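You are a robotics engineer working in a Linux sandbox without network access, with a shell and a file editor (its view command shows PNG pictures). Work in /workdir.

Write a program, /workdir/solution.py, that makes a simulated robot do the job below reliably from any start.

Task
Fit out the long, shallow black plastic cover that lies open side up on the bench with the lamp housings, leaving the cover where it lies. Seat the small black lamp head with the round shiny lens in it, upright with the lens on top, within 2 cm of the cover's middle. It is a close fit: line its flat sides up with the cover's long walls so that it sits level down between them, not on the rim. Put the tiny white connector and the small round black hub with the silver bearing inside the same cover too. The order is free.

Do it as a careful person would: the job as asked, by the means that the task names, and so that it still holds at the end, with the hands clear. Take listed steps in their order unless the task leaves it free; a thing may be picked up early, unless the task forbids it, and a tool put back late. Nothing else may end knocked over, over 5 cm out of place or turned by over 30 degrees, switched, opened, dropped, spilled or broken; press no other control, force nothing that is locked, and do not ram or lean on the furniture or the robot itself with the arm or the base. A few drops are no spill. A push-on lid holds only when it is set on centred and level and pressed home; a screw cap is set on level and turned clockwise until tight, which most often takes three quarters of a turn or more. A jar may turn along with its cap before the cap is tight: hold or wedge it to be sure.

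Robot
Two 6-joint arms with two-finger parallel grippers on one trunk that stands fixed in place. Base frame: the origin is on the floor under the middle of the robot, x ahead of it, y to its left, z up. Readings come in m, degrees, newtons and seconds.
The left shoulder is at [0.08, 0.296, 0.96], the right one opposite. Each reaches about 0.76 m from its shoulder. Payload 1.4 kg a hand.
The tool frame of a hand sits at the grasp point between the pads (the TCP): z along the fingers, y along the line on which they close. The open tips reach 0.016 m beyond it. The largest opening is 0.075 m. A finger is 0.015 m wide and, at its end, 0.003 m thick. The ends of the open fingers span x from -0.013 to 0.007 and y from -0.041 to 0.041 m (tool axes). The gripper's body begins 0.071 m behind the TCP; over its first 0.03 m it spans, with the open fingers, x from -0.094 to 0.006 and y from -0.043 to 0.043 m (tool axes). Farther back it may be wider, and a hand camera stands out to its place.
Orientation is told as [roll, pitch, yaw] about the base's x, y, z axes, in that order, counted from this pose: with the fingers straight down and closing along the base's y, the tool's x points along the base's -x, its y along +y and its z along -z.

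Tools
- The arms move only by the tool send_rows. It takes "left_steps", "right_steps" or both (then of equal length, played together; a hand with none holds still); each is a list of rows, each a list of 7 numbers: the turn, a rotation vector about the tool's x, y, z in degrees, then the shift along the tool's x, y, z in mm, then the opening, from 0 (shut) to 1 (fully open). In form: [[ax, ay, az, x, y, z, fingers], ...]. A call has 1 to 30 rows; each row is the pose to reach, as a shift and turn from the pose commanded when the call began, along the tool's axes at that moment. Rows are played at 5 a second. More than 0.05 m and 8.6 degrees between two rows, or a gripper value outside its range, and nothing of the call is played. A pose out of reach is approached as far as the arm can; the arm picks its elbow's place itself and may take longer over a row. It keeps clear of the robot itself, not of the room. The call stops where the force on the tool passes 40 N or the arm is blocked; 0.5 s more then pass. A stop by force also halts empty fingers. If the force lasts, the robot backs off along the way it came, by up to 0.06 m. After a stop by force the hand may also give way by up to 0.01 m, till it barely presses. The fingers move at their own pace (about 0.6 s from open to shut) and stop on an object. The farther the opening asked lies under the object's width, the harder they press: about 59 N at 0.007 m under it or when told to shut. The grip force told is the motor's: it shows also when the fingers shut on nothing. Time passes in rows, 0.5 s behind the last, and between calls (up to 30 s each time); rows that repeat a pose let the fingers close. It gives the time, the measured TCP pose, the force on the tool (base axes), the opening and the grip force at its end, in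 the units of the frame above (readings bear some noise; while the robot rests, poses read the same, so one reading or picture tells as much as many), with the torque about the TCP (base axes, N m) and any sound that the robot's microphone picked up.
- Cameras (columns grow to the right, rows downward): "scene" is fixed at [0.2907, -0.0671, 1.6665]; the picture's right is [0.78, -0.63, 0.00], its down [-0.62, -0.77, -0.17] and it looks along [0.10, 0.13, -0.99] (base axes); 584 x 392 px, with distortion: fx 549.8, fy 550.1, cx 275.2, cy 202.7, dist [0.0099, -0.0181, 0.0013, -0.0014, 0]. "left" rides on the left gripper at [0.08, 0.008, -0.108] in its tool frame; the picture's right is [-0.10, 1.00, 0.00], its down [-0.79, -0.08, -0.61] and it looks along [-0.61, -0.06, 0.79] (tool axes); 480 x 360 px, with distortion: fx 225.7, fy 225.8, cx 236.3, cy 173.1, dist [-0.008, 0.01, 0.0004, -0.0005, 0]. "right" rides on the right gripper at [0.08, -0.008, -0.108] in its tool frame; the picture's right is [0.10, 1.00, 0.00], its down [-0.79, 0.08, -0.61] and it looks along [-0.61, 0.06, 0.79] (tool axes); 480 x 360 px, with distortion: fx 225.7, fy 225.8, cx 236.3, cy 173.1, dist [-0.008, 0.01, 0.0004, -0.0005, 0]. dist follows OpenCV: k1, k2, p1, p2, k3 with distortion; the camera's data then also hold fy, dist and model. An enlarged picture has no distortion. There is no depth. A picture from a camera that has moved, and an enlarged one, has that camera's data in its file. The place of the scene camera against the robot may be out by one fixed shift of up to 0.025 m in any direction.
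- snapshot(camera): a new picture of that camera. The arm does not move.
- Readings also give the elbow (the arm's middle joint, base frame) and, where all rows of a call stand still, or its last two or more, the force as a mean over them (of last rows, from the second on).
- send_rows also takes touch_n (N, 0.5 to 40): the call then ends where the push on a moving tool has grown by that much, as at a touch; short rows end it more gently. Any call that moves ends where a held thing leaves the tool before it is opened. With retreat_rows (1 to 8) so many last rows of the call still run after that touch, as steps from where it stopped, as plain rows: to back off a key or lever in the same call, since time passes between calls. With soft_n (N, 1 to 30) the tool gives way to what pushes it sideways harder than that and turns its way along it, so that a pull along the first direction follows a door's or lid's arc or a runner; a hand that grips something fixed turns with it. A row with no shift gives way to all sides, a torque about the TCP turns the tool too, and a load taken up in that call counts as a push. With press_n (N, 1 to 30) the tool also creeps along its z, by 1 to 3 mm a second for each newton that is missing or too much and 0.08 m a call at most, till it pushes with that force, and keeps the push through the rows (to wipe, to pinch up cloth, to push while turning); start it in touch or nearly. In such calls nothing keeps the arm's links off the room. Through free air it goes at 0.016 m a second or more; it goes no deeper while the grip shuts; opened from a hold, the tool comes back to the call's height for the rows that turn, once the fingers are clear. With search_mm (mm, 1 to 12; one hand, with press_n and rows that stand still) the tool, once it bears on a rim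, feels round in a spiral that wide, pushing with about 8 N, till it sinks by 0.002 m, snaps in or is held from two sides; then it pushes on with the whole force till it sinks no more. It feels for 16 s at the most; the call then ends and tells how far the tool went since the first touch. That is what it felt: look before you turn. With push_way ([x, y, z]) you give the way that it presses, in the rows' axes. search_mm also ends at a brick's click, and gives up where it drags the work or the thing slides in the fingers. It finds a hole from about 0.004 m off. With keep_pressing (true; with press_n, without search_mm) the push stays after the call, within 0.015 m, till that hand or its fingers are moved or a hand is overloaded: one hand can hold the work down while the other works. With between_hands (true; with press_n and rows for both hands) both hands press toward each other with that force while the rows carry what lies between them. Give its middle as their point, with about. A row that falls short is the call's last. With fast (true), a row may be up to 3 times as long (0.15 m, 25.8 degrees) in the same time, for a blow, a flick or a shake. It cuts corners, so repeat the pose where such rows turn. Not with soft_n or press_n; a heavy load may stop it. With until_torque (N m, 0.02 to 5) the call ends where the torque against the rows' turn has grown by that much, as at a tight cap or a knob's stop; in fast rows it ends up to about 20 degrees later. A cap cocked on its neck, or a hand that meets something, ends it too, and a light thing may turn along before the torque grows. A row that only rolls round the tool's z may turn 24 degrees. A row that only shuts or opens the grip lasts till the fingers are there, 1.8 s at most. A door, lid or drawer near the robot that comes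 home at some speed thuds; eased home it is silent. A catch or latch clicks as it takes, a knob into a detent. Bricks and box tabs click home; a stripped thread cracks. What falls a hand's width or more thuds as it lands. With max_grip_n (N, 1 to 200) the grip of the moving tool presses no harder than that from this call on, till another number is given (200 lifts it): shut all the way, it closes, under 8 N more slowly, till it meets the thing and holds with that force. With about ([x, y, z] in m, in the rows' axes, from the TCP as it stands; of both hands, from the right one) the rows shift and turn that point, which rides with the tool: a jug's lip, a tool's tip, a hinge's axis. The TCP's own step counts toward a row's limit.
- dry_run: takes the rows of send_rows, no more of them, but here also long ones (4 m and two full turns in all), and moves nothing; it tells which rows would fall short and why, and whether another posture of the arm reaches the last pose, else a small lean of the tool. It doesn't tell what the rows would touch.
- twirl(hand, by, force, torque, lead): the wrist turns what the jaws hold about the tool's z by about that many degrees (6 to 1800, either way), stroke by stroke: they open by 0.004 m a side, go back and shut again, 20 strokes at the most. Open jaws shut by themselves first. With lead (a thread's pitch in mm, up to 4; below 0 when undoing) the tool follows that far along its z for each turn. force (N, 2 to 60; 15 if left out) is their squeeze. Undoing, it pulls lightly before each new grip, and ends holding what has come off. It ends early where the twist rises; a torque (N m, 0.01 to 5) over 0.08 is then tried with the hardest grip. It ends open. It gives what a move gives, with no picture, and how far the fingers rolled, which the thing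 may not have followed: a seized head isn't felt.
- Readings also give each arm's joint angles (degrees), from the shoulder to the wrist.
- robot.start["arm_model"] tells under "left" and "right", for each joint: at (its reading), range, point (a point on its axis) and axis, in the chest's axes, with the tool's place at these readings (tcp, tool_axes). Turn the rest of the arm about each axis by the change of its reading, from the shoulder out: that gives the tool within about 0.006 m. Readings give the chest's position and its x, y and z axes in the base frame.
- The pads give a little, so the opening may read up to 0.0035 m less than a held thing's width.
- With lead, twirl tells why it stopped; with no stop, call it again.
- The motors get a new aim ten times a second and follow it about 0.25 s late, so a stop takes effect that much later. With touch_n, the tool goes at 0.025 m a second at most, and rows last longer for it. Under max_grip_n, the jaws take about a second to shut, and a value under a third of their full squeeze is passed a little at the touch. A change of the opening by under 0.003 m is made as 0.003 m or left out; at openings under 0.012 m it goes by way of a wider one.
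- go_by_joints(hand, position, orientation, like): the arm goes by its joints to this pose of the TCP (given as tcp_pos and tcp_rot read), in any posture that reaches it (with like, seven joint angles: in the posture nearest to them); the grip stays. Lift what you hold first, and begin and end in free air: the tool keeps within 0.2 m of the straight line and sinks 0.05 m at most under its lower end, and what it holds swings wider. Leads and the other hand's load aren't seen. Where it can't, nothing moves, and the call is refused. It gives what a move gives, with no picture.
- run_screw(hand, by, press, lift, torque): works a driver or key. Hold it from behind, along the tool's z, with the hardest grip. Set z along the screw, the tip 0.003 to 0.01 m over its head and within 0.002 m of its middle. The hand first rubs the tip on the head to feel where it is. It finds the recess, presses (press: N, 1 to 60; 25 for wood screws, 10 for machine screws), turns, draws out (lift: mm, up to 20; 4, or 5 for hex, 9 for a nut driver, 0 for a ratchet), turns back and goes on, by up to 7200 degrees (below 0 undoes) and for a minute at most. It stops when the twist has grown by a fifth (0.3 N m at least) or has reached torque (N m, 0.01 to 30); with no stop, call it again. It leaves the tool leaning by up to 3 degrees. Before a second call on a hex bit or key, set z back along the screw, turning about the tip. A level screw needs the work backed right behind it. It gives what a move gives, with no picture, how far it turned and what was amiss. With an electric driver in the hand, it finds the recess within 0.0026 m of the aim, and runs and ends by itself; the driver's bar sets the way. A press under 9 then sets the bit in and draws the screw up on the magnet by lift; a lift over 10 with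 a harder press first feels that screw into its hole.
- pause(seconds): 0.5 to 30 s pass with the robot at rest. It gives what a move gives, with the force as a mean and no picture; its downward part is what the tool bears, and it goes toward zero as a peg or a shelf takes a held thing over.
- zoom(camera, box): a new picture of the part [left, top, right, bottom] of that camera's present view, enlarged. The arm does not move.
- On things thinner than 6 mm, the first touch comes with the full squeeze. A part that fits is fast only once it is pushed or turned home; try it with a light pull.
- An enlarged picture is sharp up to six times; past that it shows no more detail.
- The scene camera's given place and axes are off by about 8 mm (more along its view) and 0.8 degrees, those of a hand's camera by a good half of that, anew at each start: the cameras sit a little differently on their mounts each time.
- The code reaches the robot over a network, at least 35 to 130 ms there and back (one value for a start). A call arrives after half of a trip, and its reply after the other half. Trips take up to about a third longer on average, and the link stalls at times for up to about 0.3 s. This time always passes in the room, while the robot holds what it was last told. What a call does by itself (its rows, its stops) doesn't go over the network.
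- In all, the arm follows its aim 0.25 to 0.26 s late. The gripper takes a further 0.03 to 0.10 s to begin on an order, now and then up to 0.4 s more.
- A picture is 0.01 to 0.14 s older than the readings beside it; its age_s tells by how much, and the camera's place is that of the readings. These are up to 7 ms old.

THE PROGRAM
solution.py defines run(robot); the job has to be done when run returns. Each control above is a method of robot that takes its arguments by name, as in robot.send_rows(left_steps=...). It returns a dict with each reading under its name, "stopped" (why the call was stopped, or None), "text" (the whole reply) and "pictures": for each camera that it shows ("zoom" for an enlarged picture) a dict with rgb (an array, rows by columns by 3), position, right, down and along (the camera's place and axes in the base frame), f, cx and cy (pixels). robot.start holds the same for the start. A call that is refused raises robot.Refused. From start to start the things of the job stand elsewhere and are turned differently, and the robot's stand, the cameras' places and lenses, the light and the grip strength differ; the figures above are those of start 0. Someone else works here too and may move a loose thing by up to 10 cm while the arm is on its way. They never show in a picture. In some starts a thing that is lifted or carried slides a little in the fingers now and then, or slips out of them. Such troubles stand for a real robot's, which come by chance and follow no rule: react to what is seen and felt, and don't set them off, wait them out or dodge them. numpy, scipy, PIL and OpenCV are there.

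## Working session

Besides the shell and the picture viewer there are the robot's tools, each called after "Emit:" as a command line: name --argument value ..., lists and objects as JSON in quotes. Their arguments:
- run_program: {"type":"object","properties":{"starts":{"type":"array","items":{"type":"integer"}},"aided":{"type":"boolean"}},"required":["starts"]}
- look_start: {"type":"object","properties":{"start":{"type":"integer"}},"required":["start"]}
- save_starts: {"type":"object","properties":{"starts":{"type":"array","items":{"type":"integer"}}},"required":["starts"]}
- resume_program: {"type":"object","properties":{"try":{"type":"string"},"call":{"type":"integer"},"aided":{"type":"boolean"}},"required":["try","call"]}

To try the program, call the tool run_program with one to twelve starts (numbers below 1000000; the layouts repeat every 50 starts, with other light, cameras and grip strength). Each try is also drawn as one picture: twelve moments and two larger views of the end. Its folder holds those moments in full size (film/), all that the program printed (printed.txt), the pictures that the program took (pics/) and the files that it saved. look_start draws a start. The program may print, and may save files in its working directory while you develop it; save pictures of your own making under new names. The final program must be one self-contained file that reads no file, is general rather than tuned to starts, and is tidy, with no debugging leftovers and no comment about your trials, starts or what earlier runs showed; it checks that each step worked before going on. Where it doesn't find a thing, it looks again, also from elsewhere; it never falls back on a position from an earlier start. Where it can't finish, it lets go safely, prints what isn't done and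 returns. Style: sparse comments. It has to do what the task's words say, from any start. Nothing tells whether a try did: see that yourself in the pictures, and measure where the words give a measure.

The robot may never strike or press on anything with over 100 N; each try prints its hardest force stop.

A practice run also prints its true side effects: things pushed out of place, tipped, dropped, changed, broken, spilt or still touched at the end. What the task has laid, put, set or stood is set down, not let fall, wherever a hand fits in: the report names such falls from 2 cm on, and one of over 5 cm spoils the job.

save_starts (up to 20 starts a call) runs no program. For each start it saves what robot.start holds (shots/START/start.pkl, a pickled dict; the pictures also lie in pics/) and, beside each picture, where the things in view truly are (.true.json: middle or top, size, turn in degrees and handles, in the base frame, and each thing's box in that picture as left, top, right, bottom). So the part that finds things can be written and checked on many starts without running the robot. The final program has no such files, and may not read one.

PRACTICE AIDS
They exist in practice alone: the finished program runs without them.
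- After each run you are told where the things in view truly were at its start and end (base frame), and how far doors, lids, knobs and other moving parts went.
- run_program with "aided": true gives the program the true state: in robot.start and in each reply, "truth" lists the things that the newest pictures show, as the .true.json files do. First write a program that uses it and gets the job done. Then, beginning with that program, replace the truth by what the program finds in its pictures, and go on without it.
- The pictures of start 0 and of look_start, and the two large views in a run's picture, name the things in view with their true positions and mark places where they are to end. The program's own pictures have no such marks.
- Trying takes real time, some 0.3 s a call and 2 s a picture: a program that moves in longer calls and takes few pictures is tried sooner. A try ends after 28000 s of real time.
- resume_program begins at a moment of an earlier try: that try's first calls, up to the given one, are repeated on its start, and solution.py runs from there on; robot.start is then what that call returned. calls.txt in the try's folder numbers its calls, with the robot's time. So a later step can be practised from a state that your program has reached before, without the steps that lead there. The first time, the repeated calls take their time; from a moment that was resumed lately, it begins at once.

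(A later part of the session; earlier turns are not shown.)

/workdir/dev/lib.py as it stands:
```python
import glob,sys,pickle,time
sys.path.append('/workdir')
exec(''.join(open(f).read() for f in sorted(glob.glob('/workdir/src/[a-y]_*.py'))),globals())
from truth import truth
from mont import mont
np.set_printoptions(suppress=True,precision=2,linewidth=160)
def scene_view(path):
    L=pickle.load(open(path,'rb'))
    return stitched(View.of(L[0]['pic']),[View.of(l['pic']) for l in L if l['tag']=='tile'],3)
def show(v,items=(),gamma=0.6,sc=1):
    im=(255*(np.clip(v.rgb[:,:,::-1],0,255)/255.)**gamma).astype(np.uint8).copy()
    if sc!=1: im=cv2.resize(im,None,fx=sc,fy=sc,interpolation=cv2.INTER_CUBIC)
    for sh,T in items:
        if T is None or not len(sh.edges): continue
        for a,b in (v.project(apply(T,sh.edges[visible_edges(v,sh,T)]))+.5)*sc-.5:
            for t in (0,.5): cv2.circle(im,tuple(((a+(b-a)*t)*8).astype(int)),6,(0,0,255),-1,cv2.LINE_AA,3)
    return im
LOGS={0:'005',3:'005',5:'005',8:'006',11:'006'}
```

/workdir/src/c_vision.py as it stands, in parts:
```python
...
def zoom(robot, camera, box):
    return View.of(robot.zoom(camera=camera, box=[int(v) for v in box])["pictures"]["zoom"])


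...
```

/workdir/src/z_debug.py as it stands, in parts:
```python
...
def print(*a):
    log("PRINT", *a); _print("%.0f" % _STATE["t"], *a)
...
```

```bash
cd /workdir; cat src/g_plan.py src/h_job.py src/z_debug.py
```

```text
# ---------------------------------------------------------------- planning

Plan = namedtuple("Plan", "cost arm name hold onto spot via height")
LEANS = np.arange(5, 56, 5) * DEG
FINGERTIP = np.array([6, 0, 16]) * MM
HOVER, OVER_RIM, OVER_LAMP = 100 * MM, 38 * MM, 74 * MM
FOOTPRINTS = {"lamp": [(oblong(28, 28, 4), 56 * MM)], "hub": [(circle(20), 8 * MM), (circle(15), 29 * MM)],
              "connector": [(oblong(9, 6), 6 * MM)]}
# Spots in the cover: x, y and height in mm, and how much is against each.
SPOTS = {"hub": [(-44, 9, 13, 0), (-44, -9, 13, 0), (60, 0, 17, 6)],
         "connector": [(x, y, z, cost + 2 * (z > 3)) for x, y, cost in [(-49, -17, 0), (-49, 17, 0), (-81, -15, 1), (-81, 15, 1)]
                       for z in (3, 13)] + [(60, 0, 17, 4)]}


def hand_balls(opening):
    """Balls (x, y, z, radius) in the tool frame that fill the fingers, the gripper and the camera."""
    finger = [(3, 1.5, 13, 2), (-6, 2, 12, 2), (2, 3, 0, 4), (-12, 3, 0, 4), (0, 5, -14, 6), (-22, 5, -14, 6),
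              (-2, 8, -32, 9), (-40, 8, -32, 9), (-6, 12, -52, 13), (-35, 12, -52, 13), (-65, 12, -52, 13)]
    body = [(x, y, -92, 26) for x in (-20, -70) for y in (-40, 0, 40)]
    body += [(-44, 0, -130, 45), (-44, 0, -180, 62), (80, 0, -108, 22), (45, 0, -118, 20)]
    return np.array([(x, side * (y + opening / MM / 2), z, r) for x, y, z, r in finger for side in (-1, 1)] + body) * MM


def backed_off(arm, T, height):
    """Straight up until the fingers are clear, then also toward the shoulder."""
    azimuth, back = arm.azimuth_of(T), 0.5 * max(0.0, height - 45 * MM)
    return shifted(T, (-back * np.cos(azimuth), -back * np.sin(azimuth), height))


def grasp(name, T, heading, lean):
    heading, behind = heading - yaw_of(T), (6 * np.cos(lean) - 3.5 * np.sin(lean)) * MM
    tip = np.array([-behind * np.cos(heading), -behind * np.sin(heading), GRIPS[name].tips])
    return T @ tool_pose(tip, heading, lean) @ pose(position=-FINGERTIP)


def crowding(gap):
    return np.inf if gap < 1 * MM else 2 * (3 * MM / gap) ** 2


class Planner:
    """Picks the hand, the grasp, the spot and the way for one part."""

    def __init__(self, scene, name):
        self.scene, self.name, self.grip = scene, name, GRIPS[name]
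        cover = scene.things["cover"]
        walls = COARSE.outline(cover, oblong(99, 34, 20, 4)) & ~COARSE.outline(cover, oblong(96, 31, 17, 4))
        bosses = COARSE.outline(cover, circle(19, 60)) & ~COARSE.outline(cover, circle(16, 60))
        bosses |= COARSE.outline(cover, circle(4, -70))
        masks = [(walls, RIM), (bosses, RING), (COARSE.outline(cover, oblong(50, 0, x=-15)), RIB)]
        masks += [(grown(scene.housings.mask, 8), 0.21), (scene.bench.coloured, 21 * MM)]
        masks += [(COARSE.outline(T, outline), top + T[2, 3] - BENCH) for other, T in scene.things.items()
                  if other not in (name, "cover") for outline, top in FOOTPRINTS[other]]
        self.gaps = np.dstack([gaps_to(mask) for mask, _ in masks])
        self.tops = BENCH + np.array([top for _, top in masks])
        self.corners = np.insert(np.concatenate(SHAPES[name].solids), 3, 0, axis=1)

    def gap(self, balls, poses, with_cover=True):
        points = np.array([apply(T, balls[:, :3]) for T in poses])
        across, above = COARSE.read(self.gaps, points), points[..., 2:] - self.tops
        gaps = np.where(across > 0, np.hypot(across, np.maximum(above, 0)), above)[..., 0 if with_cover else 3:].min(-1)
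        gaps = np.where(balls[:, 3] > 15 * MM, np.minimum(gaps, points[..., 2] - BENCH), gaps)
        return (gaps - balls[:, 3]).min()

    def effort(self, arm, tool, opening):
        """The cost of bringing the hand to a pose and away from it."""
        way = [backed_off(arm, tool, height) for height in (0, 15 * MM, 45 * MM, HOVER)]
        hardest = arm.strain(tool)
        if hardest > 1.1:
            return np.inf
        way += [between(way[-1], arm.station(arm.azimuth_of(tool)), share) for share in (0.25, 0.5)]
        hardest = max(hardest, arm.strain(way[2]) - 0.2)
        camera = tool @ arm.mount
        rays = np.array([(u, v, 1) for u in np.linspace(-0.9, 0.9, 7) for v in (-0.7, -0.5, -0.3)]) @ camera[:3, :3].T
        ground = camera[:3, 3] + rays * (BENCH - camera[2, 3]) / np.minimum(rays[:, 2:], -0.01)
        blind = max(0.0, 1 - 2 * COARSE.read(self.scene.bench.usable, ground).mean())
        return 2 * hardest**2 + crowding(self.gap(hand_balls(opening), way)) + blind**2

    def headings(self, arm, T, square):
        if square:
            return yaw_of(T) + np.arange(4) * np.pi / 2
        return arm.azimuth_of(T) + np.arange(-75, 76, 15) * DEG

    def sloping(self, T):
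        """Where the connector lies at the mat's edge, it slopes down onto the bench's lower border."""
        around = at_height(circle(14), 0) * MM
        on_mat = COARSE.read(self.scene.bench.mat, T[:3, 3] + around)
        if self.name != "connector" or on_mat.mean() > 0.65 or self.scene.is_loose(self.name):
            return T
        axis = np.cross(on_mat @ around, (0, 0, 1))
        return nudged(T, np.r_[8 * DEG * axis / (np.linalg.norm(axis) + MM), 0, 0, -1.5 * MM])

    def pickup(self, arm, lean):
        """The best grasp with that lean, and its cost."""
        T, options = self.sloping(self.scene.things[self.name]), []
        for k, heading in enumerate(self.headings(arm, T, self.name != "hub")):
            tool = grasp(self.name, T, heading, lean)
            cost = self.effort(arm, tool, self.grip.opening)
            if self.name == "connector":
                cost += 1.5 * (k % 2) + (lean / (25 * DEG)) ** 2
            options.append((cost, tool))
        return min(options, key=first)

    def seats(self):
        """Places in the cover, each with its cost."""
        scene = self.scene
        if self.name == "lamp":
            hub = scene.in_cover(scene.things["hub"])[0, 3] / MM if scene.is_done("hub") else -44
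            spots = [(np.clip((hub + 60) / 2, 0, 11) if hub < 0 else 0, 0, RIB / MM, 0)]
        else:
            spots = SPOTS[self.name]
        if self.name == "hub" and scene.is_done("connector"):
            # The hub is not to lie on the connector.
            beneath = scene.in_cover(scene.things["connector"])[:2, 3] / MM
            spots = [(x, y, z, cost + 4 * (np.hypot(*beneath - (x, y)) < 20)) for x, y, z, cost in spots]
        return [(cost, scene.things["cover"] @ upright(x * MM, y * MM, 0, z * MM)) for x, y, z, cost in spots]

    def stopovers(self, arms):
        """Free places on the mat from which the cover is easier to reach."""
        inland, found = shrunk(self.scene.bench.mat, 20), []
        for x in np.arange(0.34, 0.56, 0.03):
            for y in np.arange(-0.12, 0.2, 0.03):
                T = upright(x, y, 0)
                if COARSE.read(inland, T[:3, 3]) and distance(T, self.scene.things[self.name]) > 0.06:
                    hard = sum(arm.strain(grasp(self.name, T, arm.azimuth_of(T), 30 * DEG)) ** 2 for arm in arms)
                    near = crowding((self.gap(self.corners, [T]) - 15 * MM) / 5)
                    found.append((np.inf if self.scene.is_inside(T) else hard + near + distance(T, self.scene.things["cover"]), T))
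        return sorted(found, key=first)[:6]

    def landings(self, arm, lean, places, hold_of):
        for cost, T in places:
            for heading in self.headings(arm, T, self.name == "lamp"):
                tool = grasp(self.name, T, heading, lean)
                effort = self.effort(arm, tool, self.grip.release)
                if np.isfinite(effort):
                    snug = self.gap(self.corners, [tool @ hold_of], with_cover=self.name == "connector") + 3 * MM
                    yield cost + effort + crowding(snug), tool

    def way(self, arm, start, end, hold):
        """The cheapest way of carrying the part: its cost, a pose on the way, and the height."""
        sideways = np.cross(end[:3, 3] - start[:3, 3], (0, 0, 1)) / (distance(start, end) + 1e-6)
        balls, options = hand_balls(self.grip.width), []
        for height in (OVER_RIM, OVER_LAMP):
            ends = [raised(T, BENCH + height - (T @ inverse(hold))[2, 3]) for T in (start, end)]
            for share, offset in [(0.5, 0)] + [(s, o) for s in (0.2, 0.5, 0.8) for o in (-0.12, -0.06, 0.06, 0.12)]:
                via = shifted(between(*ends, share), offset * sideways)
                tools = list(steps_along([ends[0], via, ends[1]], 20 * MM, 15 * DEG))
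                loads = [T @ inverse(hold) for T in tools]
                gap = min(self.gap(balls, tools), self.gap(self.corners, loads))
                off_mat = 1 - COARSE.read(self.scene.bench.mat, [T[:3, 3] for T in loads]).mean()
                cost = crowding(gap / 2) + arm.strain(via) ** 2 + 3 * abs(offset) + 3 * off_mat + 2.5 * (height > OVER_RIM)
                options.append((cost, via @ inverse(hold), height))
        return min(options, key=first)

    def best(self, arms, places, onto):
        thing, pairs = self.scene.things[self.name], []
        for arm in arms:
            pickups = [self.pickup(arm, lean) for lean in LEANS]
            for lean, pickup in zip(LEANS, pickups):
                # Only the connector need not stay level on its way.
                effort, start = min(pickups, key=first) if self.name == "connector" else pickup
                if np.isfinite(effort):
                    ends = sorted(self.landings(arm, lean, places, inverse(start) @ thing), key=first)
                    pairs += [(effort + cost + ((lean / DEG - 22) / 22) ** 2, arm, start, end) for cost, end in ends[:2]]
        plans = []
        for cost, arm, start, end in sorted(pairs, key=first)[:6]:
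            if not plans or cost < min(plan.cost for plan in plans) - 0.4:
                hold = inverse(thing) @ start
                toil, via, height = self.way(arm, start, end, hold)
                spot = end @ inverse(hold)
                plans.append(Plan(cost + toil, arm, self.name, hold, onto, self.scene.in_cover(spot) if onto else spot, via, height))
        return min((plan for plan in plans if np.isfinite(plan.cost)), key=lambda plan: plan.cost, default=None)


def next_plan(scene, arms, names, relayed):
    """The first part that is easy to bring in; else the least hard step, perhaps only a stopover."""
    plans = []
    for name in names:
        planner = Planner(scene, name)
        options = [(planner.best(arms, planner.seats(), "cover"), 0)]
        if name not in relayed and (options[0][0] is None or options[0][0].cost > 5):
            options.append((planner.best(arms, planner.stopovers(arms), None), 3))
        # Once it is seated, the lamp head is in the way of the other parts.
        early = 8 * (name == "lamp" and len(names) > 1)
        plans += [(plan.cost + extra + early, plan) for plan, extra in options if plan]
        if plans and min(cost for cost, _ in plans) < 7:
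            break
    return min(plans, key=first, default=(0, None))[1]


# ---------------------------------------------------------------- the job

WALL_GAP = 4 * MM
# The height from which a part may be let go in the cover.
LOW_ENOUGH = {"connector": 16 * MM, "hub": 20 * MM, "lamp": 17 * MM}


class Errand:
    """One part taken by one hand to one place."""

    def __init__(self, scene, plan):
        self.scene, self.plan, self.arm, self.name = scene, plan, plan.arm, plan.name
        self.grip, self.surveyed, self.origin = GRIPS[plan.name], dict(scene.things), None

    def look(self, landmark=None):
        """Corrects the hand's pose, the load's seat in it and the landmark's place from one picture."""
        view = self.arm.look(self.scene.bench, self.scene.shapes())
        if landmark:
            leeway = spread(yaw=0.3, across=0.6) if landmark == "cover" else self.scene.leeway(landmark)
            if not any(self.sight(view, landmark, self.surveyed[landmark], leeway * k) for k in (1, 6)):
                raise Setback(f"the {landmark} is not where it was")
        if self.arm.load:
            self.check_load(view, spread(across=1, height=4), gain=0.12)

    def sight(self, view, name, T, leeway):
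        both = leeway + recentred(view.doubt, T[:3, 3] - view.eye)
        near = view if name == "cover" else close_up(self.arm.robot, self.arm.hand, view, SHAPES[name], T, 20 * MM)
        seen, score = fit(near, name, T, both, self.arm.in_the_way() + self.scene.shapes(but=name))
        if score < CONVINCING[name]:
            return False
        # The surprise is shared between the thing and the camera, by how unsure each was.
        surprise = np.r_[turn_between(T, seen), seen[:3, 3] - T[:3, 3]]
        self.scene.things[name] = nudged(T, leeway @ np.linalg.solve(both, surprise))
        view.T = self.scene.things[name] @ inverse(seen) @ view.T
        self.arm.correct(view.T @ inverse(self.arm.mount))
        return True

    def check_load(self, view, sliding, gain):
        """Follows the load where it has clearly slid in the fingers."""
        arm, T = self.arm, self.arm.pose @ self.arm.grip
        near = close_up(arm.robot, arm.hand, view, SHAPES[self.name], T, 12 * MM)
        (_, still), (seen, slid) = (fit(near, self.name, T, cov, arm.in_the_way()[:1])
                                    for cov in (spread(across=0.4, height=0.4), sliding))
        if slid > max(still + gain, CONVINCING[self.name] + 0.1):
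            arm.grip = inverse(arm.pose) @ seen

    @property
    def point(self):
        """The point of the hand that has to get to the goal: the load's foot, or else the fingertips."""
        return self.arm.grip[:3, 3] if self.arm.load else FINGERTIP

    def miss(self, goal):
        return apply(goal(), self.point) - apply(self.arm.pose, self.point)

    def steer(self, goal, landmark, within, above=4 * MM):
        """Moves to a goal that each look may change, until the hand is there or a little above."""
        for attempt in range(7):
            miss, askew = self.miss(goal), np.linalg.norm(turn_between(goal(), self.arm.pose))
            aside, patience = np.hypot(*miss[:2]), 1 + attempt / 6
            if aside > 6 * MM or askew > 2.5 * DEG or not -above * patience < miss[2] < 4 * MM * patience:
                self.arm.follow([goal()], free=attempt == 0)
            elif aside > within * patience:
                self.arm.trim(self.point, miss)
            else:
                return
            self.look(landmark)
        raise Setback(f"the {self.arm.hand} hand does not get to its place")

    def sink(self, goal, landmark):
        """Lowers the hand to a goal at which it rests on something. Tells how far above it stays."""
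        for push in (1.5 * MM, 4 * MM):
            self.arm.follow([shifted(self.arm.pose, self.miss(goal) - (0, 0, push))], GENTLE, free=False)
            self.look(landmark)
            if self.miss(goal)[2] > -1.5 * MM:
                break
        return -self.miss(goal)[2]

    def pick_up(self):
        arm, name, things = self.arm, self.name, self.scene.things

        def goal(height=0.0):
            return lambda: backed_off(arm, things[name] @ self.plan.hold, height)

        arm.swing_to(arm.azimuth_of(goal()()))
        arm.set_jaws(self.grip.opening)
        self.look()
        arm.follow([goal(HOVER)()], BRISK)
        self.look(name)
        self.steer(goal(HEIGHT[name] - self.grip.tips + 15 * MM), name, 2.5 * MM, above=10 * MM)
        if self.grip.tips:
            self.steer(goal(), name, 2 * MM)
        else:
            self.steer(goal(5 * MM), name, 1.2 * MM, above=3 * MM)
            if self.sink(goal(), name) > 4.5 * MM:
                raise Setback(f"the fingers do not get down to the {name}")
        arm.set_jaws(0, max_grip_n=self.grip.force)
        # The closing fingers square and centre the part.
        self.origin = things.pop(name)
        arm.load, arm.grip = name, pose(self.plan.hold[:3, :3].T, (inverse(arm.pose) @ self.origin)[:3, 3] * (1, 0, 1))
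        arm.check_grip()
        self.check_load(arm.look(self.scene.bench, self.scene.shapes()), spread(across=2.5, height=0.5), gain=0.04)

    def carry(self, start, end):
        """Lifts the load clear and brings it over the end, watching it on the way."""
        path = [raised(T, BENCH + self.plan.height - T[2, 3]) for T in (start, self.plan.via, end)]
        for T in [path[0], *steps_along(path, 90 * MM, 45 * DEG)]:
            self.arm.follow([T @ inverse(self.arm.grip)])
            self.look()

    def bringing(self, spot, shift=(0, 0, 0)):
        """The goal of the hand that has its load at a spot."""
        return lambda: shifted(spot(), shift) @ inverse(self.arm.grip)

    def set_on_bench(self, T):
        self.steer(self.bringing(lambda: T, (0, 0, 15 * MM)), None, 4 * MM, above=15 * MM)
        self.sink(self.bringing(lambda: T), None)

    def set_in_cover(self):
        def spot():
            return self.scene.things["cover"] @ self.plan.spot

        def height():
            return (self.arm.pose @ self.arm.grip)[2, 3] - BENCH

        self.look("cover")
        for _ in range(3):
            self.steer(self.bringing(spot, (0, 0, RIM + 10 * MM - self.plan.spot[2, 3])), "cover", 1.2 * MM, above=10 * MM)
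            inside = self.bringing(spot, (0, 0, RING - self.plan.spot[2, 3]))
            self.arm.follow([shifted(self.arm.pose, self.miss(inside))], GENTLE, free=False)
            self.look("cover")
            goal = self.bringing(spot)
            if self.name == "lamp" and height() < RIM - 1.5 * MM:
                goal = self.touch_wall(spot)
            elif np.hypot(*self.miss(goal)[:2]) > 1.5 * MM:
                self.arm.trim(self.point, self.miss(goal))
                self.look("cover")
            self.sink(goal, "cover")
            if height() < max(LOW_ENOUGH[self.name], self.plan.spot[2, 3] + 3 * MM):
                return
        raise Setback(f"the {self.name} does not go down into its place")

    def touch_wall(self, spot):
        """On the narrow rib the lamp head stays level only against a long wall. Gives the goal there."""
        across = self.scene.things["cover"][:3, 1]
        across = across * -np.sign(self.miss(self.bringing(spot)) @ across)
        self.arm.trim(self.point, self.miss(self.bringing(spot, across * (WALL_GAP + 1 * MM))))
        self.look()
        return self.bringing(spot, across * (WALL_GAP + 2 * MM))

    def let_go(self):
        arm = self.arm
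        self.scene.things[self.name] = arm.pose @ arm.grip
        arm.load = None
        arm.relax()
        arm.set_jaws(self.grip.release)

    def run(self):
        plan = self.plan
        self.pick_up()
        if plan.onto:
            self.carry(self.origin, self.scene.things[plan.onto] @ plan.spot)
            self.set_in_cover()
        else:
            self.carry(self.origin, plan.spot)
            self.set_on_bench(plan.spot)
        self.let_go()

    def give_up(self):
        """Takes a part that is still in the hand back to where it came from, or at least sets it down."""
        arm = self.arm
        with noting_trouble(arm.robot):
            if arm.load:
                self.carry(arm.pose @ arm.grip, self.origin)
                self.set_on_bench(self.origin)
                self.let_go()
        with noting_trouble(arm.robot):
            if arm.load:
                here = arm.pose @ arm.grip
                self.sink(self.bringing(lambda: here, (0, 0, BENCH - here[2, 3])), None)
        if arm.load:
            self.let_go()

    def withdraw(self):
        arm, things = self.arm, self.scene.things
        if arm.pose[2, 3] < BENCH + 0.1:
            arm.follow([backed_off(arm, arm.pose, height) for height in (45 * MM, 70 * MM)])
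            if self.name in things and self.origin is not None:
                view = arm.look(self.scene.bench, self.scene.shapes())
                T = things[self.name]
                if self.name == "connector" and self.scene.is_inside(T):
                    T = raised(T, BENCH + FLOOR - T[2, 3])
                self.sight(view, self.name, T, NEARLY[self.name] + spread(tilt=12, across=3, height=3))
        arm.park()


@contextmanager
def noting_trouble(robot):
    try:
        yield
    except (Setback, robot.Refused) as trouble:
        print(trouble)


class Job:
    def __init__(self, robot):
        self.robot, self.scene, self.arms = robot, Scene(robot), [Arm(robot, hand) for hand in SIDE]
        self.relayed = set()

    def left_to_do(self):
        return [name for name in PARTS if not self.scene.is_done(name)]

    def look_round(self, azimuths):
        """Sees the housings, and whatever the scene camera missed, from above the bench."""
        scene = self.scene
        for arm in self.arms:
            for azimuth in azimuths:
                arm.swing_to(azimuth * DEG * -SIDE[arm.hand])
                view = arm.look(scene.bench, scene.shapes())
                scene.housings.add(view, scene.bench, arm.hidden_in(view, scene.shapes()))
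                if scene.missing():
                    sharp = mosaic(self.robot, arm.hand, 2)
                    sharp.T = view.T
                    for name in scene.missing():
                        scene.find(sharp, name, arm.in_the_way())
            arm.park()

    def prepare(self):
        for arm in self.arms:
            arm.park()
            arm.calibrate()
        self.scene.survey()
        self.look_round((10, 40))

    def take_step(self):
        if self.scene.missing():
            self.look_round((-15, 10, 35, 55))
        names = [name for name in self.left_to_do() if name in self.scene.things]
        plan = next_plan(self.scene, self.arms, names, self.relayed) if "cover" in self.scene.things else None
        if plan is None:
            return False
        errand = Errand(self.scene, plan)
        with noting_trouble(self.robot):
            errand.run()
            if not plan.onto:
                self.relayed.add(plan.name)
        errand.give_up()
        errand.withdraw()
        self.scene.survey()
        return True


def run(robot):
    job = Job(robot)
    with noting_trouble(robot):
        job.prepare()
        for _ in range(8):
            if not job.left_to_do() or not job.take_step():
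                break
    print("not done: " + ", ".join(job.left_to_do()) if job.left_to_do() else "done")




# ================================================================ DEBUG (not in the final program)
import pickle, time, traceback
np.set_printoptions(suppress=True, precision=1, linewidth=200)
_LOG = open("log.txt", "w"); _PICS = []; _STATE = {"t": 0, "truth": {}}
_NAMES = {'black yoke cover': 'cover', 'lamp head': 'lamp', 'red-dot spindle hub': 'hub', 'dropped connector': 'connector', 'insulating tape': 'tape'}
def log(*a):
    _LOG.write("%6.1f " % _STATE["t"] + " ".join(str(x) for x in a) + "\n"); _LOG.flush()
def ps(T):
    return "%s r%s" % (T[:3, 3] * 1000 - [0, 0, 750], Rotation.from_matrix(T[:3, :3]).as_euler("xyz", degrees=True))
def ts(T):
    return "%s r%s" % (T[:3, 3] * 1000 - [0, 0, 750], np.degrees(angles_of(T)))
def _keep(view, items, label):
    im = (255 * (np.clip(view.rgb[:, :, ::-1], 0, 255) / 255.) ** 0.7).astype(np.uint8).copy()
    _PICS.append(dict(label=label, jpg=cv2.imencode(".jpg", np.clip(view.rgb[:, :, ::-1], 0, 255).astype(np.uint8), [1, 95])[1], f=view.f, centre=view.centre, T=view.T, doubt=view.doubt, times=view.times, items=items))
    return len(_PICS) - 1
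class _Robot:
    def __init__(s, r): s._r = r
    def __getattr__(s, n):
        f = getattr(s._r, n)
        if not callable(f) or n == "Refused": return f
        def g(**k):
            r = f(**k)
            _STATE["t"] = r.get("t", _STATE["t"]); _STATE["last"] = r; _STATE["calls"] = _STATE.get("calls", 0) + 1
            for t in r.get("truth", []) or []:
                if t["name"] in _NAMES: _STATE["truth"][_NAMES[t["name"]]] = t
            if r.get("stopped"): log("STOPPED", r["stopped"])
            if r.get("sound") or r.get("sounds"): log("SOUND", r.get("sound"), r.get("sounds"))
            return r
        return g
def _tr(name):
    t = _STATE["truth"].get(name)
    if t is None: return ""
    c = _STATE["truth"].get("cover"); rel = ""
    if c and name != "cover":
        p = apply(inverse(upright(*c["centre"][:2], c["yaw"] * DEG)), t["centre"]) * 1000
        if abs(p[0]) < 110 and abs(p[1]) < 45: rel = " rel %s" % p
    return "| true %s yaw %s tilt %s z %s%s" % (np.array(t["centre"][:2]) * 1000, t["yaw"], t["tilt"], np.array(t["foot_top_z"]) * 1000 - 750, rel)
def _wrap(owner, name, after):
    f = owner[name] if isinstance(owner, dict) else getattr(owner, name)
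    def g(*a, **k):
        r = f(*a, **k); after(r, *a, **k); return r
    if isinstance(owner, dict): owner[name] = g
    else: setattr(owner, name, g)
def _after_fit(r, view, name, T, cov, others=()):
    if _STATE.get("finding"):
        _STATE["finding"].append(round(float(r[1]), 2)); return
    k = _keep(view, [(name, T, r[0], cov)], "%s %.2f" % (name, r[1])) if view.times == 1 else -1
    if k >= 0: _PICS[k]["others"] = [(sh.solids, W) for sh, W in others]
    log("   fit #%d %s %.2f %s moved %s %s" % (k, name, r[1], ps(r[0]), (r[0][:3, 3] - T[:3, 3]) * 1000, _tr(name)))
_wrap(globals(), "fit", _after_fit)
_find = Scene.find
def _dfind(s, view, name, *a, **k):
    _STATE["finding"] = [0]; _find(s, view, name, *a, **k); r = s.things.get(name)
    log("  find", name, sorted(_STATE["finding"])[::-1][:7], None if r is None else ps(r), _tr(name)); _STATE["finding"] = None
    return r
Scene.find = _dfind
_wrap(globals(), "mosaic", lambda r, *a: log("mosaic #%d" % _keep(r, [], "mosaic")))
_locate = locate
def locate(view, bench, hidden):
    before = view.T; ok = _locate(view, bench, hidden)
    k = -1 if ok else _keep(view, [], "locate failed")
    log("  locate", ok, k, "shift", (view.T[:3, 3] - before[:3, 3]) * 1000, "turn", np.degrees(turn_between(before, view.T)), "sd", np.sqrt(np.diag(view.doubt)) / [DEG, DEG, DEG, MM, MM, MM])
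    return ok
def _after_follow(r, arm, path, *a, **k):
    log(" move #%d" % _STATE["calls"], arm.hand[0], ts(path[-1]), "miss", (arm.pose[:3, 3] - path[-1][:3, 3]) * 1000, np.degrees(turn_between(path[-1], arm.pose)), "open %.1f" % (arm.opening * 1000), "F", _STATE["last"].get(arm.hand + "_wrist_force"))
_wrap(Arm, "follow", _after_follow)
_wrap(Arm, "trim", lambda r, arm, p, sh: log(" trim", sh * 1000))
_wrap(Arm, "set_jaws", lambda r, arm, o, **k: log(" jaws", o, arm.opening, _STATE["last"].get(arm.hand + "_finger_force")))
_wrap(Arm, "calibrate", lambda r, arm: log("calibrate", arm.hand, r, arm.mount[:3, 3] * 1000))
_wrap(Errand, "sink", lambda r, *a: log(" sink short %.1f" % (r * 1000)))
_wrap(Errand, "let_go", lambda r, e: log("LETGO", e.name, ps(raised(e.scene.in_cover(e.scene.things[e.name]), 0.75)), _tr(e.name)))
_wrap(Errand, "check_load", lambda r, e, *a, **k: log("   grip", e.arm.grip[:3, 3] * 1000, "in cover", ps(raised(e.scene.in_cover(e.arm.pose @ e.arm.grip), 0.75))))
def _after_survey(r, s):
    log("survey", {n: bool(s.is_done(n)) for n in PARTS}, "rise", s.camera_rise)
    for n, T in s.things.items(): log("   ", n, ps(T), ps(raised(s.in_cover(T), 0.75)) if "cover" in s.things else "", _tr(n))
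_wrap(Scene, "survey", _after_survey)
def _after_plan(p, scene, arms, *a):
    if p is None: return log("NO PLAN")
    G = scene.things[p.name] @ p.hold
    log("PLAN", p.name, p.arm.hand, "cost %.1f" % p.cost, ts(G), p.onto, p.spot[:3, 3] * 1000, "height", p.height, "via", p.via[:2, 3])
    _STATE.setdefault("maps", []).append(dict(things=dict(scene.things), housings=np.packbits(scene.housings.mask), mat=np.packbits(scene.bench.mat), usable=np.packbits(scene.bench.usable), coloured=np.packbits(scene.bench.coloured)))
_wrap(globals(), "next_plan", _after_plan)
_print = print
def print(*a):
    log("PRINT", *a); _print("%.0f" % _STATE["t"], *a)
_run = run
def run(robot):
    t0 = time.time()
    try:
        _run(_Robot(robot))
    except Exception:
        log(traceback.format_exc()); _print(traceback.format_exc()[-600:])
    finally:
        log("real", time.time() - t0, "calls", _STATE.get("calls"))
        pickle.dump(dict(pics=_PICS, maps=_STATE.get("maps")), open("log.pkl", "wb"))
```

```bash
cd /workdir; cat dev/lg.sh; dev/lg.sh 012_start11 50 100 | cut -c1-260; ls runs/012_start11 runs/012_start11/film; cat dev/pv.py
```

```text
#!/bin/bash
# usage: lg.sh run t0 t1 [grep -v pattern]
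awk -v a=$2 -v b=$3 '$1>=a && $1<=b' /workdir/runs/$1/log.txt | grep -v "${4:-locate True}" | sed 's/  */ /g; s/\[ /[/g; s/ \]/]/g; s/connector/con/' | cut -c1-190
 53.5 move #37 r [272.1 -512.1 270.] r[-0. -25. -45.] miss [-1.1 0. 0.2] [-0.4 0.1 -0.3] open 75.0 F [-1.4, 2.2, -3.9]
 54.3 PLAN con right cost 2.1 [344.3 -98.6 14.7] r[2.4 -12.5 27.5] cover [-48.9 16.2 6.] height 0.038 via [0.4 -0.1]
 63.1 move #39 r [304.8 -126.6 270.] r[0. -25. 35.3] miss [-0.5 1.8 -1.5] [0.2 0.5 0.5] open 75.0 F [-1.9, -1.7, -1.7]
 64.9 jaws 0.032 0.0322 0.1
 67.4 move #42 r [321.8 -114.5 114.7] r[2.4 -12.5 27.5] miss [0.2 -2.2 1.4] [-0.1 0.1 -0.2] open 32.2 F [-1.0, 0.0, 1.7]
 67.4 fit #1 con 0.70 [346. -97.6 -1.2] r[0. 0.1 26.7] moved [-0.9 -1.1 -1.2] | true [347. -90.] yaw 26.0 tilt 0 z [-3. 3.]
 70.3 move #45 r [343.6 -99.4 34.8] r[2.4 -12.5 26.4] miss [-0.7 0.5 0.1] [-0.1 0.1 0.4] open 32.2 F [-3.3, -1.9, 1.8]
 70.3 fit #2 con 0.67 [346.3 -97.1 -2.2] r[0. 0.1 26.6] moved [-0.5 -0.6 -2.2] | true [347. -90.] yaw 26.0 tilt 0 z [-3. 3.]
 72.1 move #48 r [343.9 -99. 17.9] r[2.4 -12.5 26.3] miss [0.6 -0.2 0.6] [0.2 -0.3 0.1] open 32.2 F [0.3, -0.3, 1.9]
 72.1 fit #3 con 0.69 [346.2 -97.3 -2.2] r[0. 0.1 26.3] moved [-0.6 -0.8 -2.2] | true [347. -90.] yaw 26.0 tilt 0 z [-3. 3.]
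 73.9 move #51 r [343.7 -99.2 11.4] r[2.5 -12.9 26.4] miss [0.4 0.6 3.8] [0. 0. 0.] open 32.5 F [-0.3, 0.2, 5.0]
 73.9 fit #4 con 0.62 [347.4 -96.5 -3.5] r[-0. 0.2 24.8] moved [0.5 -0.1 -3.5] | true [347. -90.] yaw 26.0 tilt 0 z [-3. 3.]
 75.7 move #54 r [344.8 -98.3 7.8] r[2.5 -13.1 26.4] miss [-0.5 -0.8 7.5] [-0.1 0.2 0.] open 32.2 F [-2.8, -2.3, 9.1]
 75.7 fit #5 con 0.57 [346.1 -97.3 -2.4] r[-0. 0.1 26.1] moved [-0.7 -0.8 -2.4] | true [347. -90.] yaw 26.0 tilt 0 z [-3. 3.]
 75.7 sink short 2.6
 79.7 jaws 0 0.0 35.9
 79.7 PRINT the con is not in the hand
 81.7 move #58 r [337.7 -113.6 85.2] r[0.4 -12.9 26.4] miss [-1.5 8.2 1.6] [1.9 0.1 -0.1] open 0.0 F [3.7, 1.0, -1.0]
 87.5 move #59 r [272.1 -512.1 270.] r[-0. -25. -45.] miss [-0.3 -0.2 -2.] [0.5 0.5 0.] open 0.0 F [-1.8, 2.1, -2.9]
 88.3 mosaic #6
 88.3 fit #-1 cover 0.76 [512.3 -90.1 0.] r[0. 0. 136.3] moved [0.1 -0.1 0.] | true [513. -84.] yaw 136.0 tilt 0 z [0. 22.]
 88.3 fit #-1 lamp 0.67 [428.2 75.7 0.] r[0. 0. 56.5] moved [-0.1 0.1 0.] | true [431. 83.] yaw 56.0 tilt 0 z [0. 56.]
 88.3 fit #-1 hub 0.66 [501.4 50.5 0.] r[0. 0. 0.] moved [-0.4 -0.2 0.] | true [503. 56.] yaw 37.0 tilt 0 z [0. 22.]
 88.3 find con [0.35, 0.35, 0.35, 0.34, 0.34, 0.34, 0.34] None | true [461. -445.] yaw 54.0 tilt 0 z [-750. -744.]
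 88.3 survey {'con': False, 'hub': False, 'lamp': False} rise 0.02701138483866239
 88.3 cover [512.3 -90.1 0.] r[0. 0. 136.3] [0. -0. 0.] r[0. 0. -0.] | true [513. -84.] yaw 136.0 tilt 0 z [0. 22.]
 88.3 lamp [428.2 75.7 0.] r[0. 0. 56.5] [175.4 -61.8 0.] r[0. 0. -79.8] | true [431. 83.] yaw 56.0 tilt 0 z [0. 56.]
 88.3 hub [501.4 50.5 0.] r[0. 0. 0.] [105. -94.2 0.] r[0. 0. -136.3] | true [503. 56.] yaw 37.0 tilt 0 z [0. 22.]
 88.3 real 107.8137719631195 calls 70
runs/012_start11:
calls.txt
film
film.png
log.pkl
log.txt
pics
printed.txt
solution.py

runs/012_start11/film:
00_0s.png
01_6s.png
02_21s.png
03_22s.png
04_33s.png
05_48s.png
06_53s.png
07_70s.png
08_76s.png
09_82s.png
10_88s.png
11_89s.png
from lib import *
def load(run): return pickle.load(open(f'/workdir/runs/{run}/log.pkl','rb'))
def view_of(p):
    v=View(cv2.imdecode(p['jpg'],1)[:,:,::-1],p['f'],p['centre'],p['T'],p['times']);v.doubt=p['doubt'];return v
def draw(p,sc=1,gamma=.6):
    v=view_of(p);items=[]
    for name,T0,T,cov in p['items']:
        items.append((light_outline(v,SHAPES[name],T) if name=='connector' else SHAPES[name],T))
    return show(v,items,gamma,sc*480/v.size[0])
if __name__=='__main__':
    P=load(sys.argv[1])['pics'];ix=[int(a) for a in sys.argv[2:]]
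    sc=1 if len(ix)>2 else 1.8
    mont([draw(P[i],sc) for i in ix],'/workdir/v/m1.png',min(len(ix),3),1,['%d %s'%(i,P[i]['label']) for i in ix])
```

```bash
cd /workdir/dev; python pv.py 012_start11 1 2 3 4 5; ls ../runs/012_start11/pics | tail -30; cat ../runs/012_start11/calls.txt | tail -25 | cut -c1-250
```

```text
059_zoom.json
059_zoom.png
061_right.json
061_right.png
062_zoom.json
062_zoom.png
065_right.json
065_right.png
066_zoom.json
066_zoom.png
073_scene.json
073_scene.png
074_zoom.json
074_zoom.png
075_zoom.json
075_zoom.png
076_zoom.json
076_zoom.png
077_zoom.json
077_zoom.png
078_zoom.json
078_zoom.png
079_zoom.json
079_zoom.png
080_zoom.json
080_zoom.png
081_zoom.json
081_zoom.png
082_zoom.json
082_zoom.png
46 70.3 s snapshot
47 70.9 s zoom
48 72.1 s send_rows
49 72.2 s snapshot
50 72.7 s zoom
51 73.9 s send_rows
52 74.0 s snapshot
53 74.4 s zoom
54 75.7 s send_rows
55 75.8 s snapshot
56 76.3 s zoom
57 79.7 s send_rows
58 81.7 s send_rows
59 87.5 s send_rows
60 88.3 s go_by_joints
61 88.4 s snapshot
62 88.6 s zoom
63 88.7 s zoom
64 88.8 s zoom
65 88.8 s zoom
66 88.9 s zoom
67 89.0 s zoom
68 89.1 s zoom
69 89.2 s zoom
70 89.3 s zoom
```

View /workdir/v/m1.png

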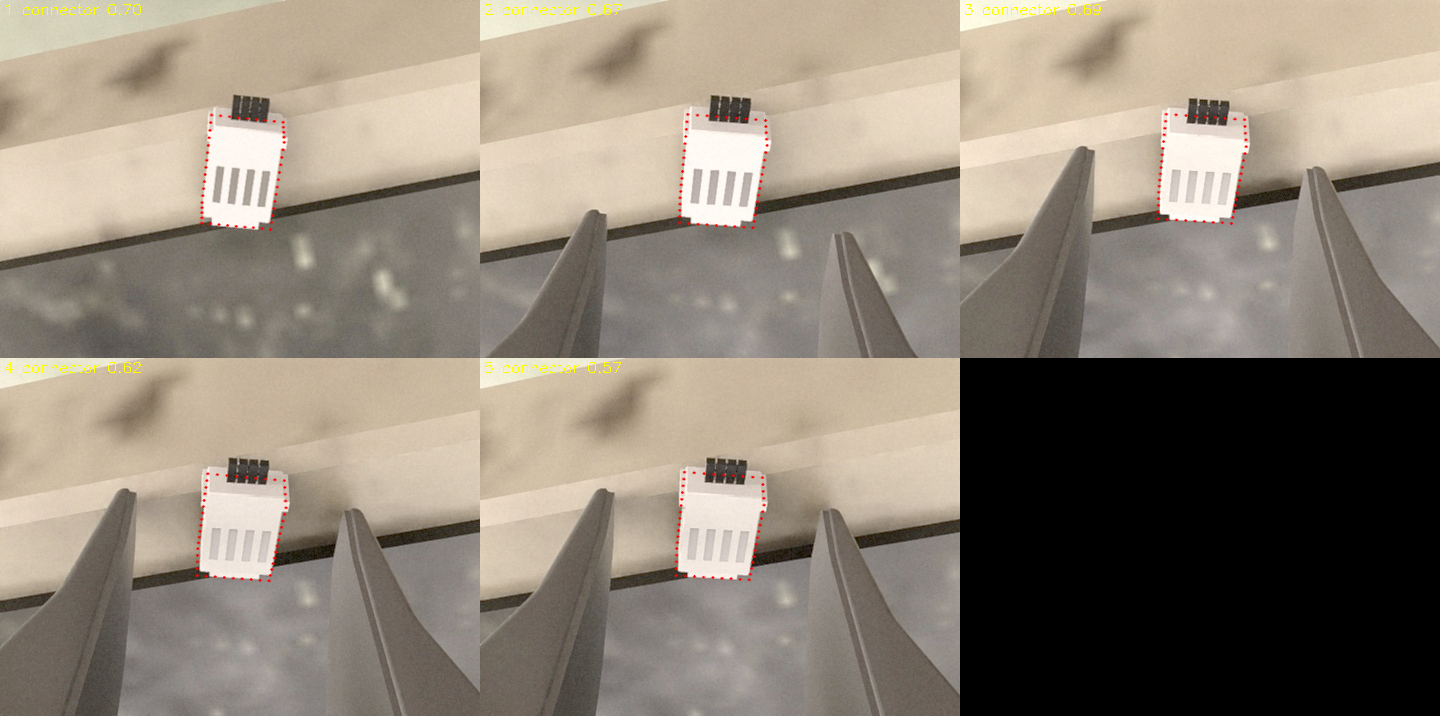

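```bash
cd /workdir; cat > solution.py <<'EOF'
import numpy as np
def run(robot):
    def tr(r):
        for t in r.get("truth", []) or []:
            if "connector" in t["name"]: return t["centre"], t["yaw"], t["tilt"], t["foot_top_z"]
    for op in (28, 24, 20, 16.5, 13, 9, 0):
        r = robot.send_rows(right_steps=[[0,0,0,0,0,0,op/75]]*4, max_grip_n=10)
        z = robot.zoom(camera="right", box=[190,150,290,225])
        print(op, r["right_opening"], r["right_finger_force"], r["right_tcp_pos"], r["right_wrist_force"], tr(z))
EOF
```

```text
(no output)
```

Emit:
resume_program --try "012_start11" --call 56 --aided true

```text
start 11: the program ran to its end; ended at 87 s after 14 calls; force stops 0; side effects: dropped connector is still touched; picture: runs/013_start11/film.png
truly, at the start (base frame, m): lamp head middle [0.431, 0.083, 0.778], turned 56.0 degrees; black yoke cover middle [0.513, -0.084, 0.761], turned 136.0 degrees; dropped connector middle [0.347, -0.09, 0.75], turned 26.0 degrees; red-dot spindle hub middle [0.503, 0.056, 0.761], turned 37.0 degrees; red-dot hub bearing middle [0.503, 0.056, 0.775], slid to 0.0 (shut 0.0, open 0.007); black lamp housing middle [0.595, 0.529, 0.845], turned 55.0 degrees; insulating tape middle [0.347, 0.148, 0.759], turned 45.0 degrees
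truly, at the end (base frame, m): lamp head middle [0.431, 0.083, 0.778], turned 56.0 degrees; black yoke cover middle [0.513, -0.084, 0.761], turned 136.0 degrees; dropped connector middle [0.348, -0.1, 0.75], turned 25.0 degrees; red-dot spindle hub middle [0.503, 0.056, 0.761], turned 37.0 degrees; red-dot hub bearing middle [0.503, 0.056, 0.775], slid to 0.0 (shut 0.0, open 0.007); insulating tape middle [0.347, 0.148, 0.759], turned 45.0 degrees; black lamp housing middle [0.595, 0.529, 0.845], turned 55.0 degrees; black lamp housing middle [0.678, 0.131, 0.845], turned 31.0 degrees
truly, parts that move: red-dot hub bearing slides from 0 (shut) to 7 (open) mm: 0 at the start, 0 to 0 on the way, 0 at the end
28 0.0294 0.0 [0.3462, -0.0906, 0.7639] [0.2, -1.3, 8.9] ([0.347, -0.09, 0.75], 26.0, 0, [0.747, 0.753])
24 0.0232 0.0 [0.3473, -0.0928, 0.7636] [-1.1, -0.4, 8.0] ([0.347, -0.09, 0.75], 26.0, 0, [0.747, 0.753])
20 0.0193 0.9 [0.348, -0.0943, 0.7635] [-2.9, -2.6, 8.3] ([0.348, -0.097, 0.75], 26.0, 0, [0.747, 0.753])
16.5 0.0154 0.3 [0.3489, -0.0955, 0.7635] [0.6, -0.5, 8.3] ([0.348, -0.097, 0.75], 26.0, 0, [0.747, 0.753])
13 0.0123 4.0 [0.3491, -0.0964, 0.7635] [0.1, -2.1, 8.2] ([0.348, -0.1, 0.75], 25.0, 0, [0.747, 0.753])
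9 0.0106 14.5 [0.3492, -0.0966, 0.7635] [-1.0, -2.1, 9.2] ([0.348, -0.1, 0.75], 25.0, 0, [0.747, 0.753])
0 0.0106 14.6 [0.3492, -0.0966, 0.7635] [-0.1, -2.6, 9.2] ([0.348, -0.1, 0.75], 25.0, 0, [0.747, 0.753])
```

```bash
cd /workdir; ls runs/013_start11/pics | tail -32 | head -40; python - <<'EOF'
import cv2,glob,numpy as np
fs=sorted(glob.glob('/workdir/runs/013_start11/pics/*zoom.png'))[-7:]
ims=[cv2.imread(f) for f in fs]; ims+= [ims[0]*0]*2
cv2.imwrite('/workdir/v/m1.png',np.vstack([np.hstack(ims[i*3:i*3+3]) for i in range(3)]))
EOF
```

```text
067_zoom.json
067_zoom.png
069_zoom.json
069_zoom.png
071_zoom.json
071_zoom.png
074_zoom.json
074_zoom.png
076_zoom.json
076_zoom.png
078_zoom.json
078_zoom.png
080_zoom.json
080_zoom.png
083_zoom.json
083_zoom.png
```

View /workdir/v/m1.png

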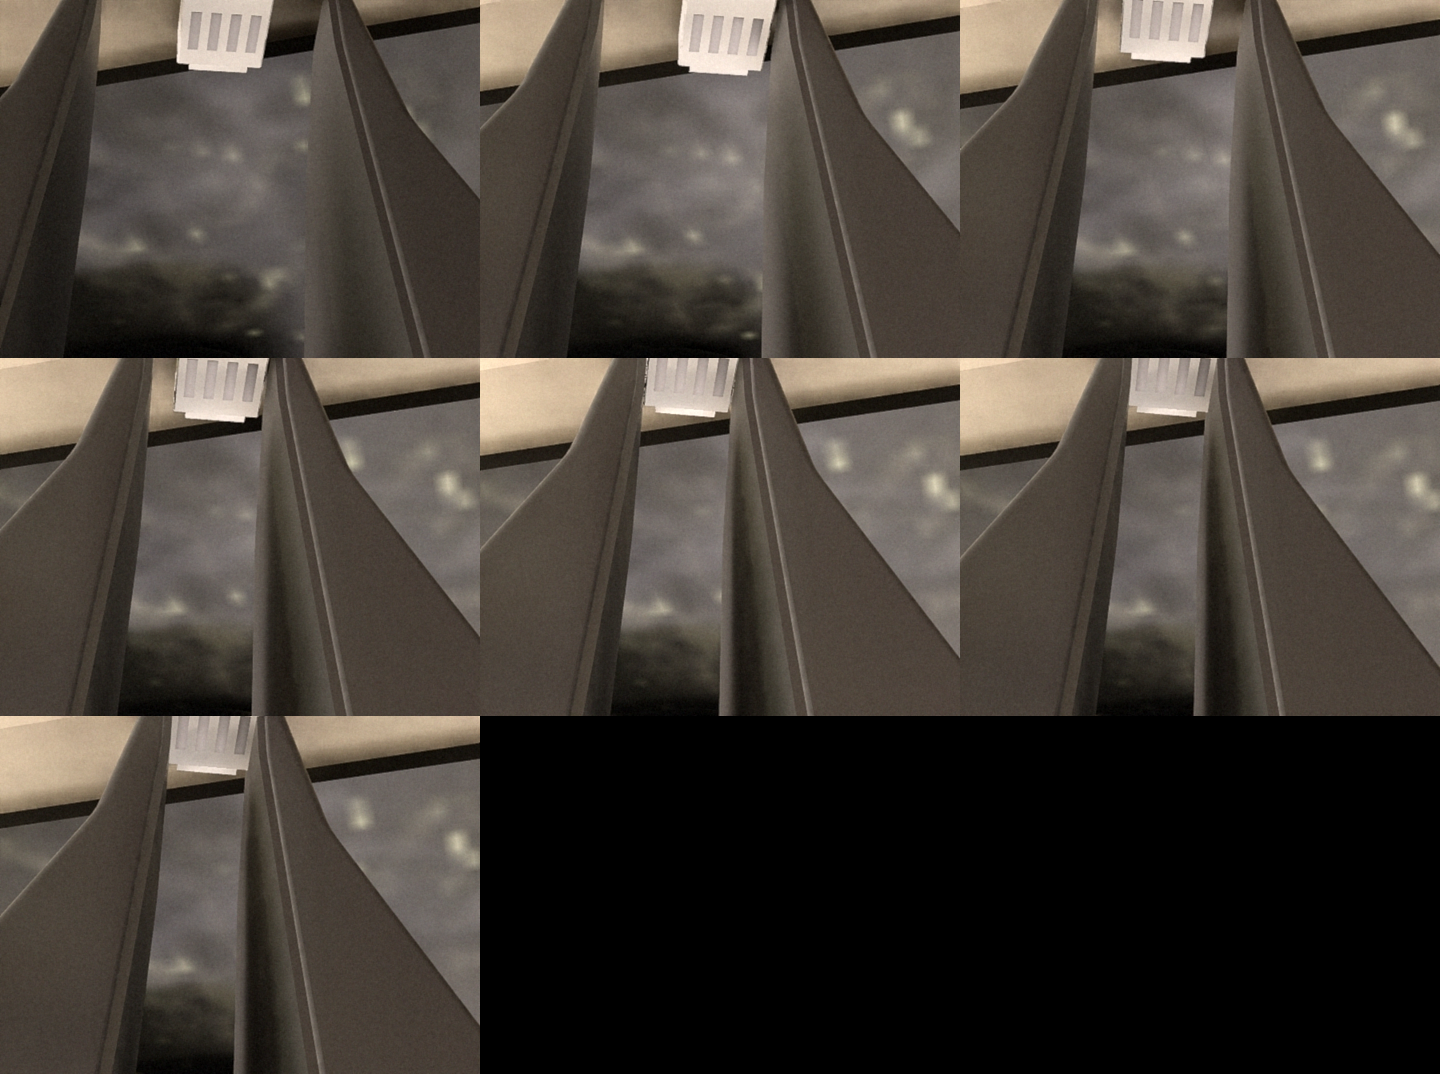

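```bash
cd /workdir; cat > solution.py <<'EOF'
import numpy as np
def run(robot):
    def tr(r):
        for t in r.get("truth", []) or []:
            if "connector" in t["name"]: return t["centre"], t["yaw"], t["tilt"], t["foot_top_z"]
    def show(tag, r):
        z = robot.zoom(camera="right", box=[190,125,290,200])
        print(tag, r["t"], r["right_opening"], r["right_finger_force"], r["right_tcp_pos"], r["right_wrist_force"], tr(z))
    show("relax", robot.send_rows(right_steps=[[0,0,0,0,0,-5,32/75]]*3))
    for k, f in enumerate((2, 4, 6, 7.5, 10)):
        show("close %s" % f, robot.send_rows(right_steps=[[0,0,0,0,0,0,0]]*2, max_grip_n=f))
        show("  wait", robot.send_rows(right_steps=[[0,0,0,0,0,0,0]]*5))
        robot.send_rows(right_steps=[[0,0,0,0,0,0,32/75]]*4)
        show("  shift", robot.send_rows(right_steps=[[0,0,0,0,5 * (-1) ** k,0,32/75]]*3))
EOF
```

```text
(no output)
```

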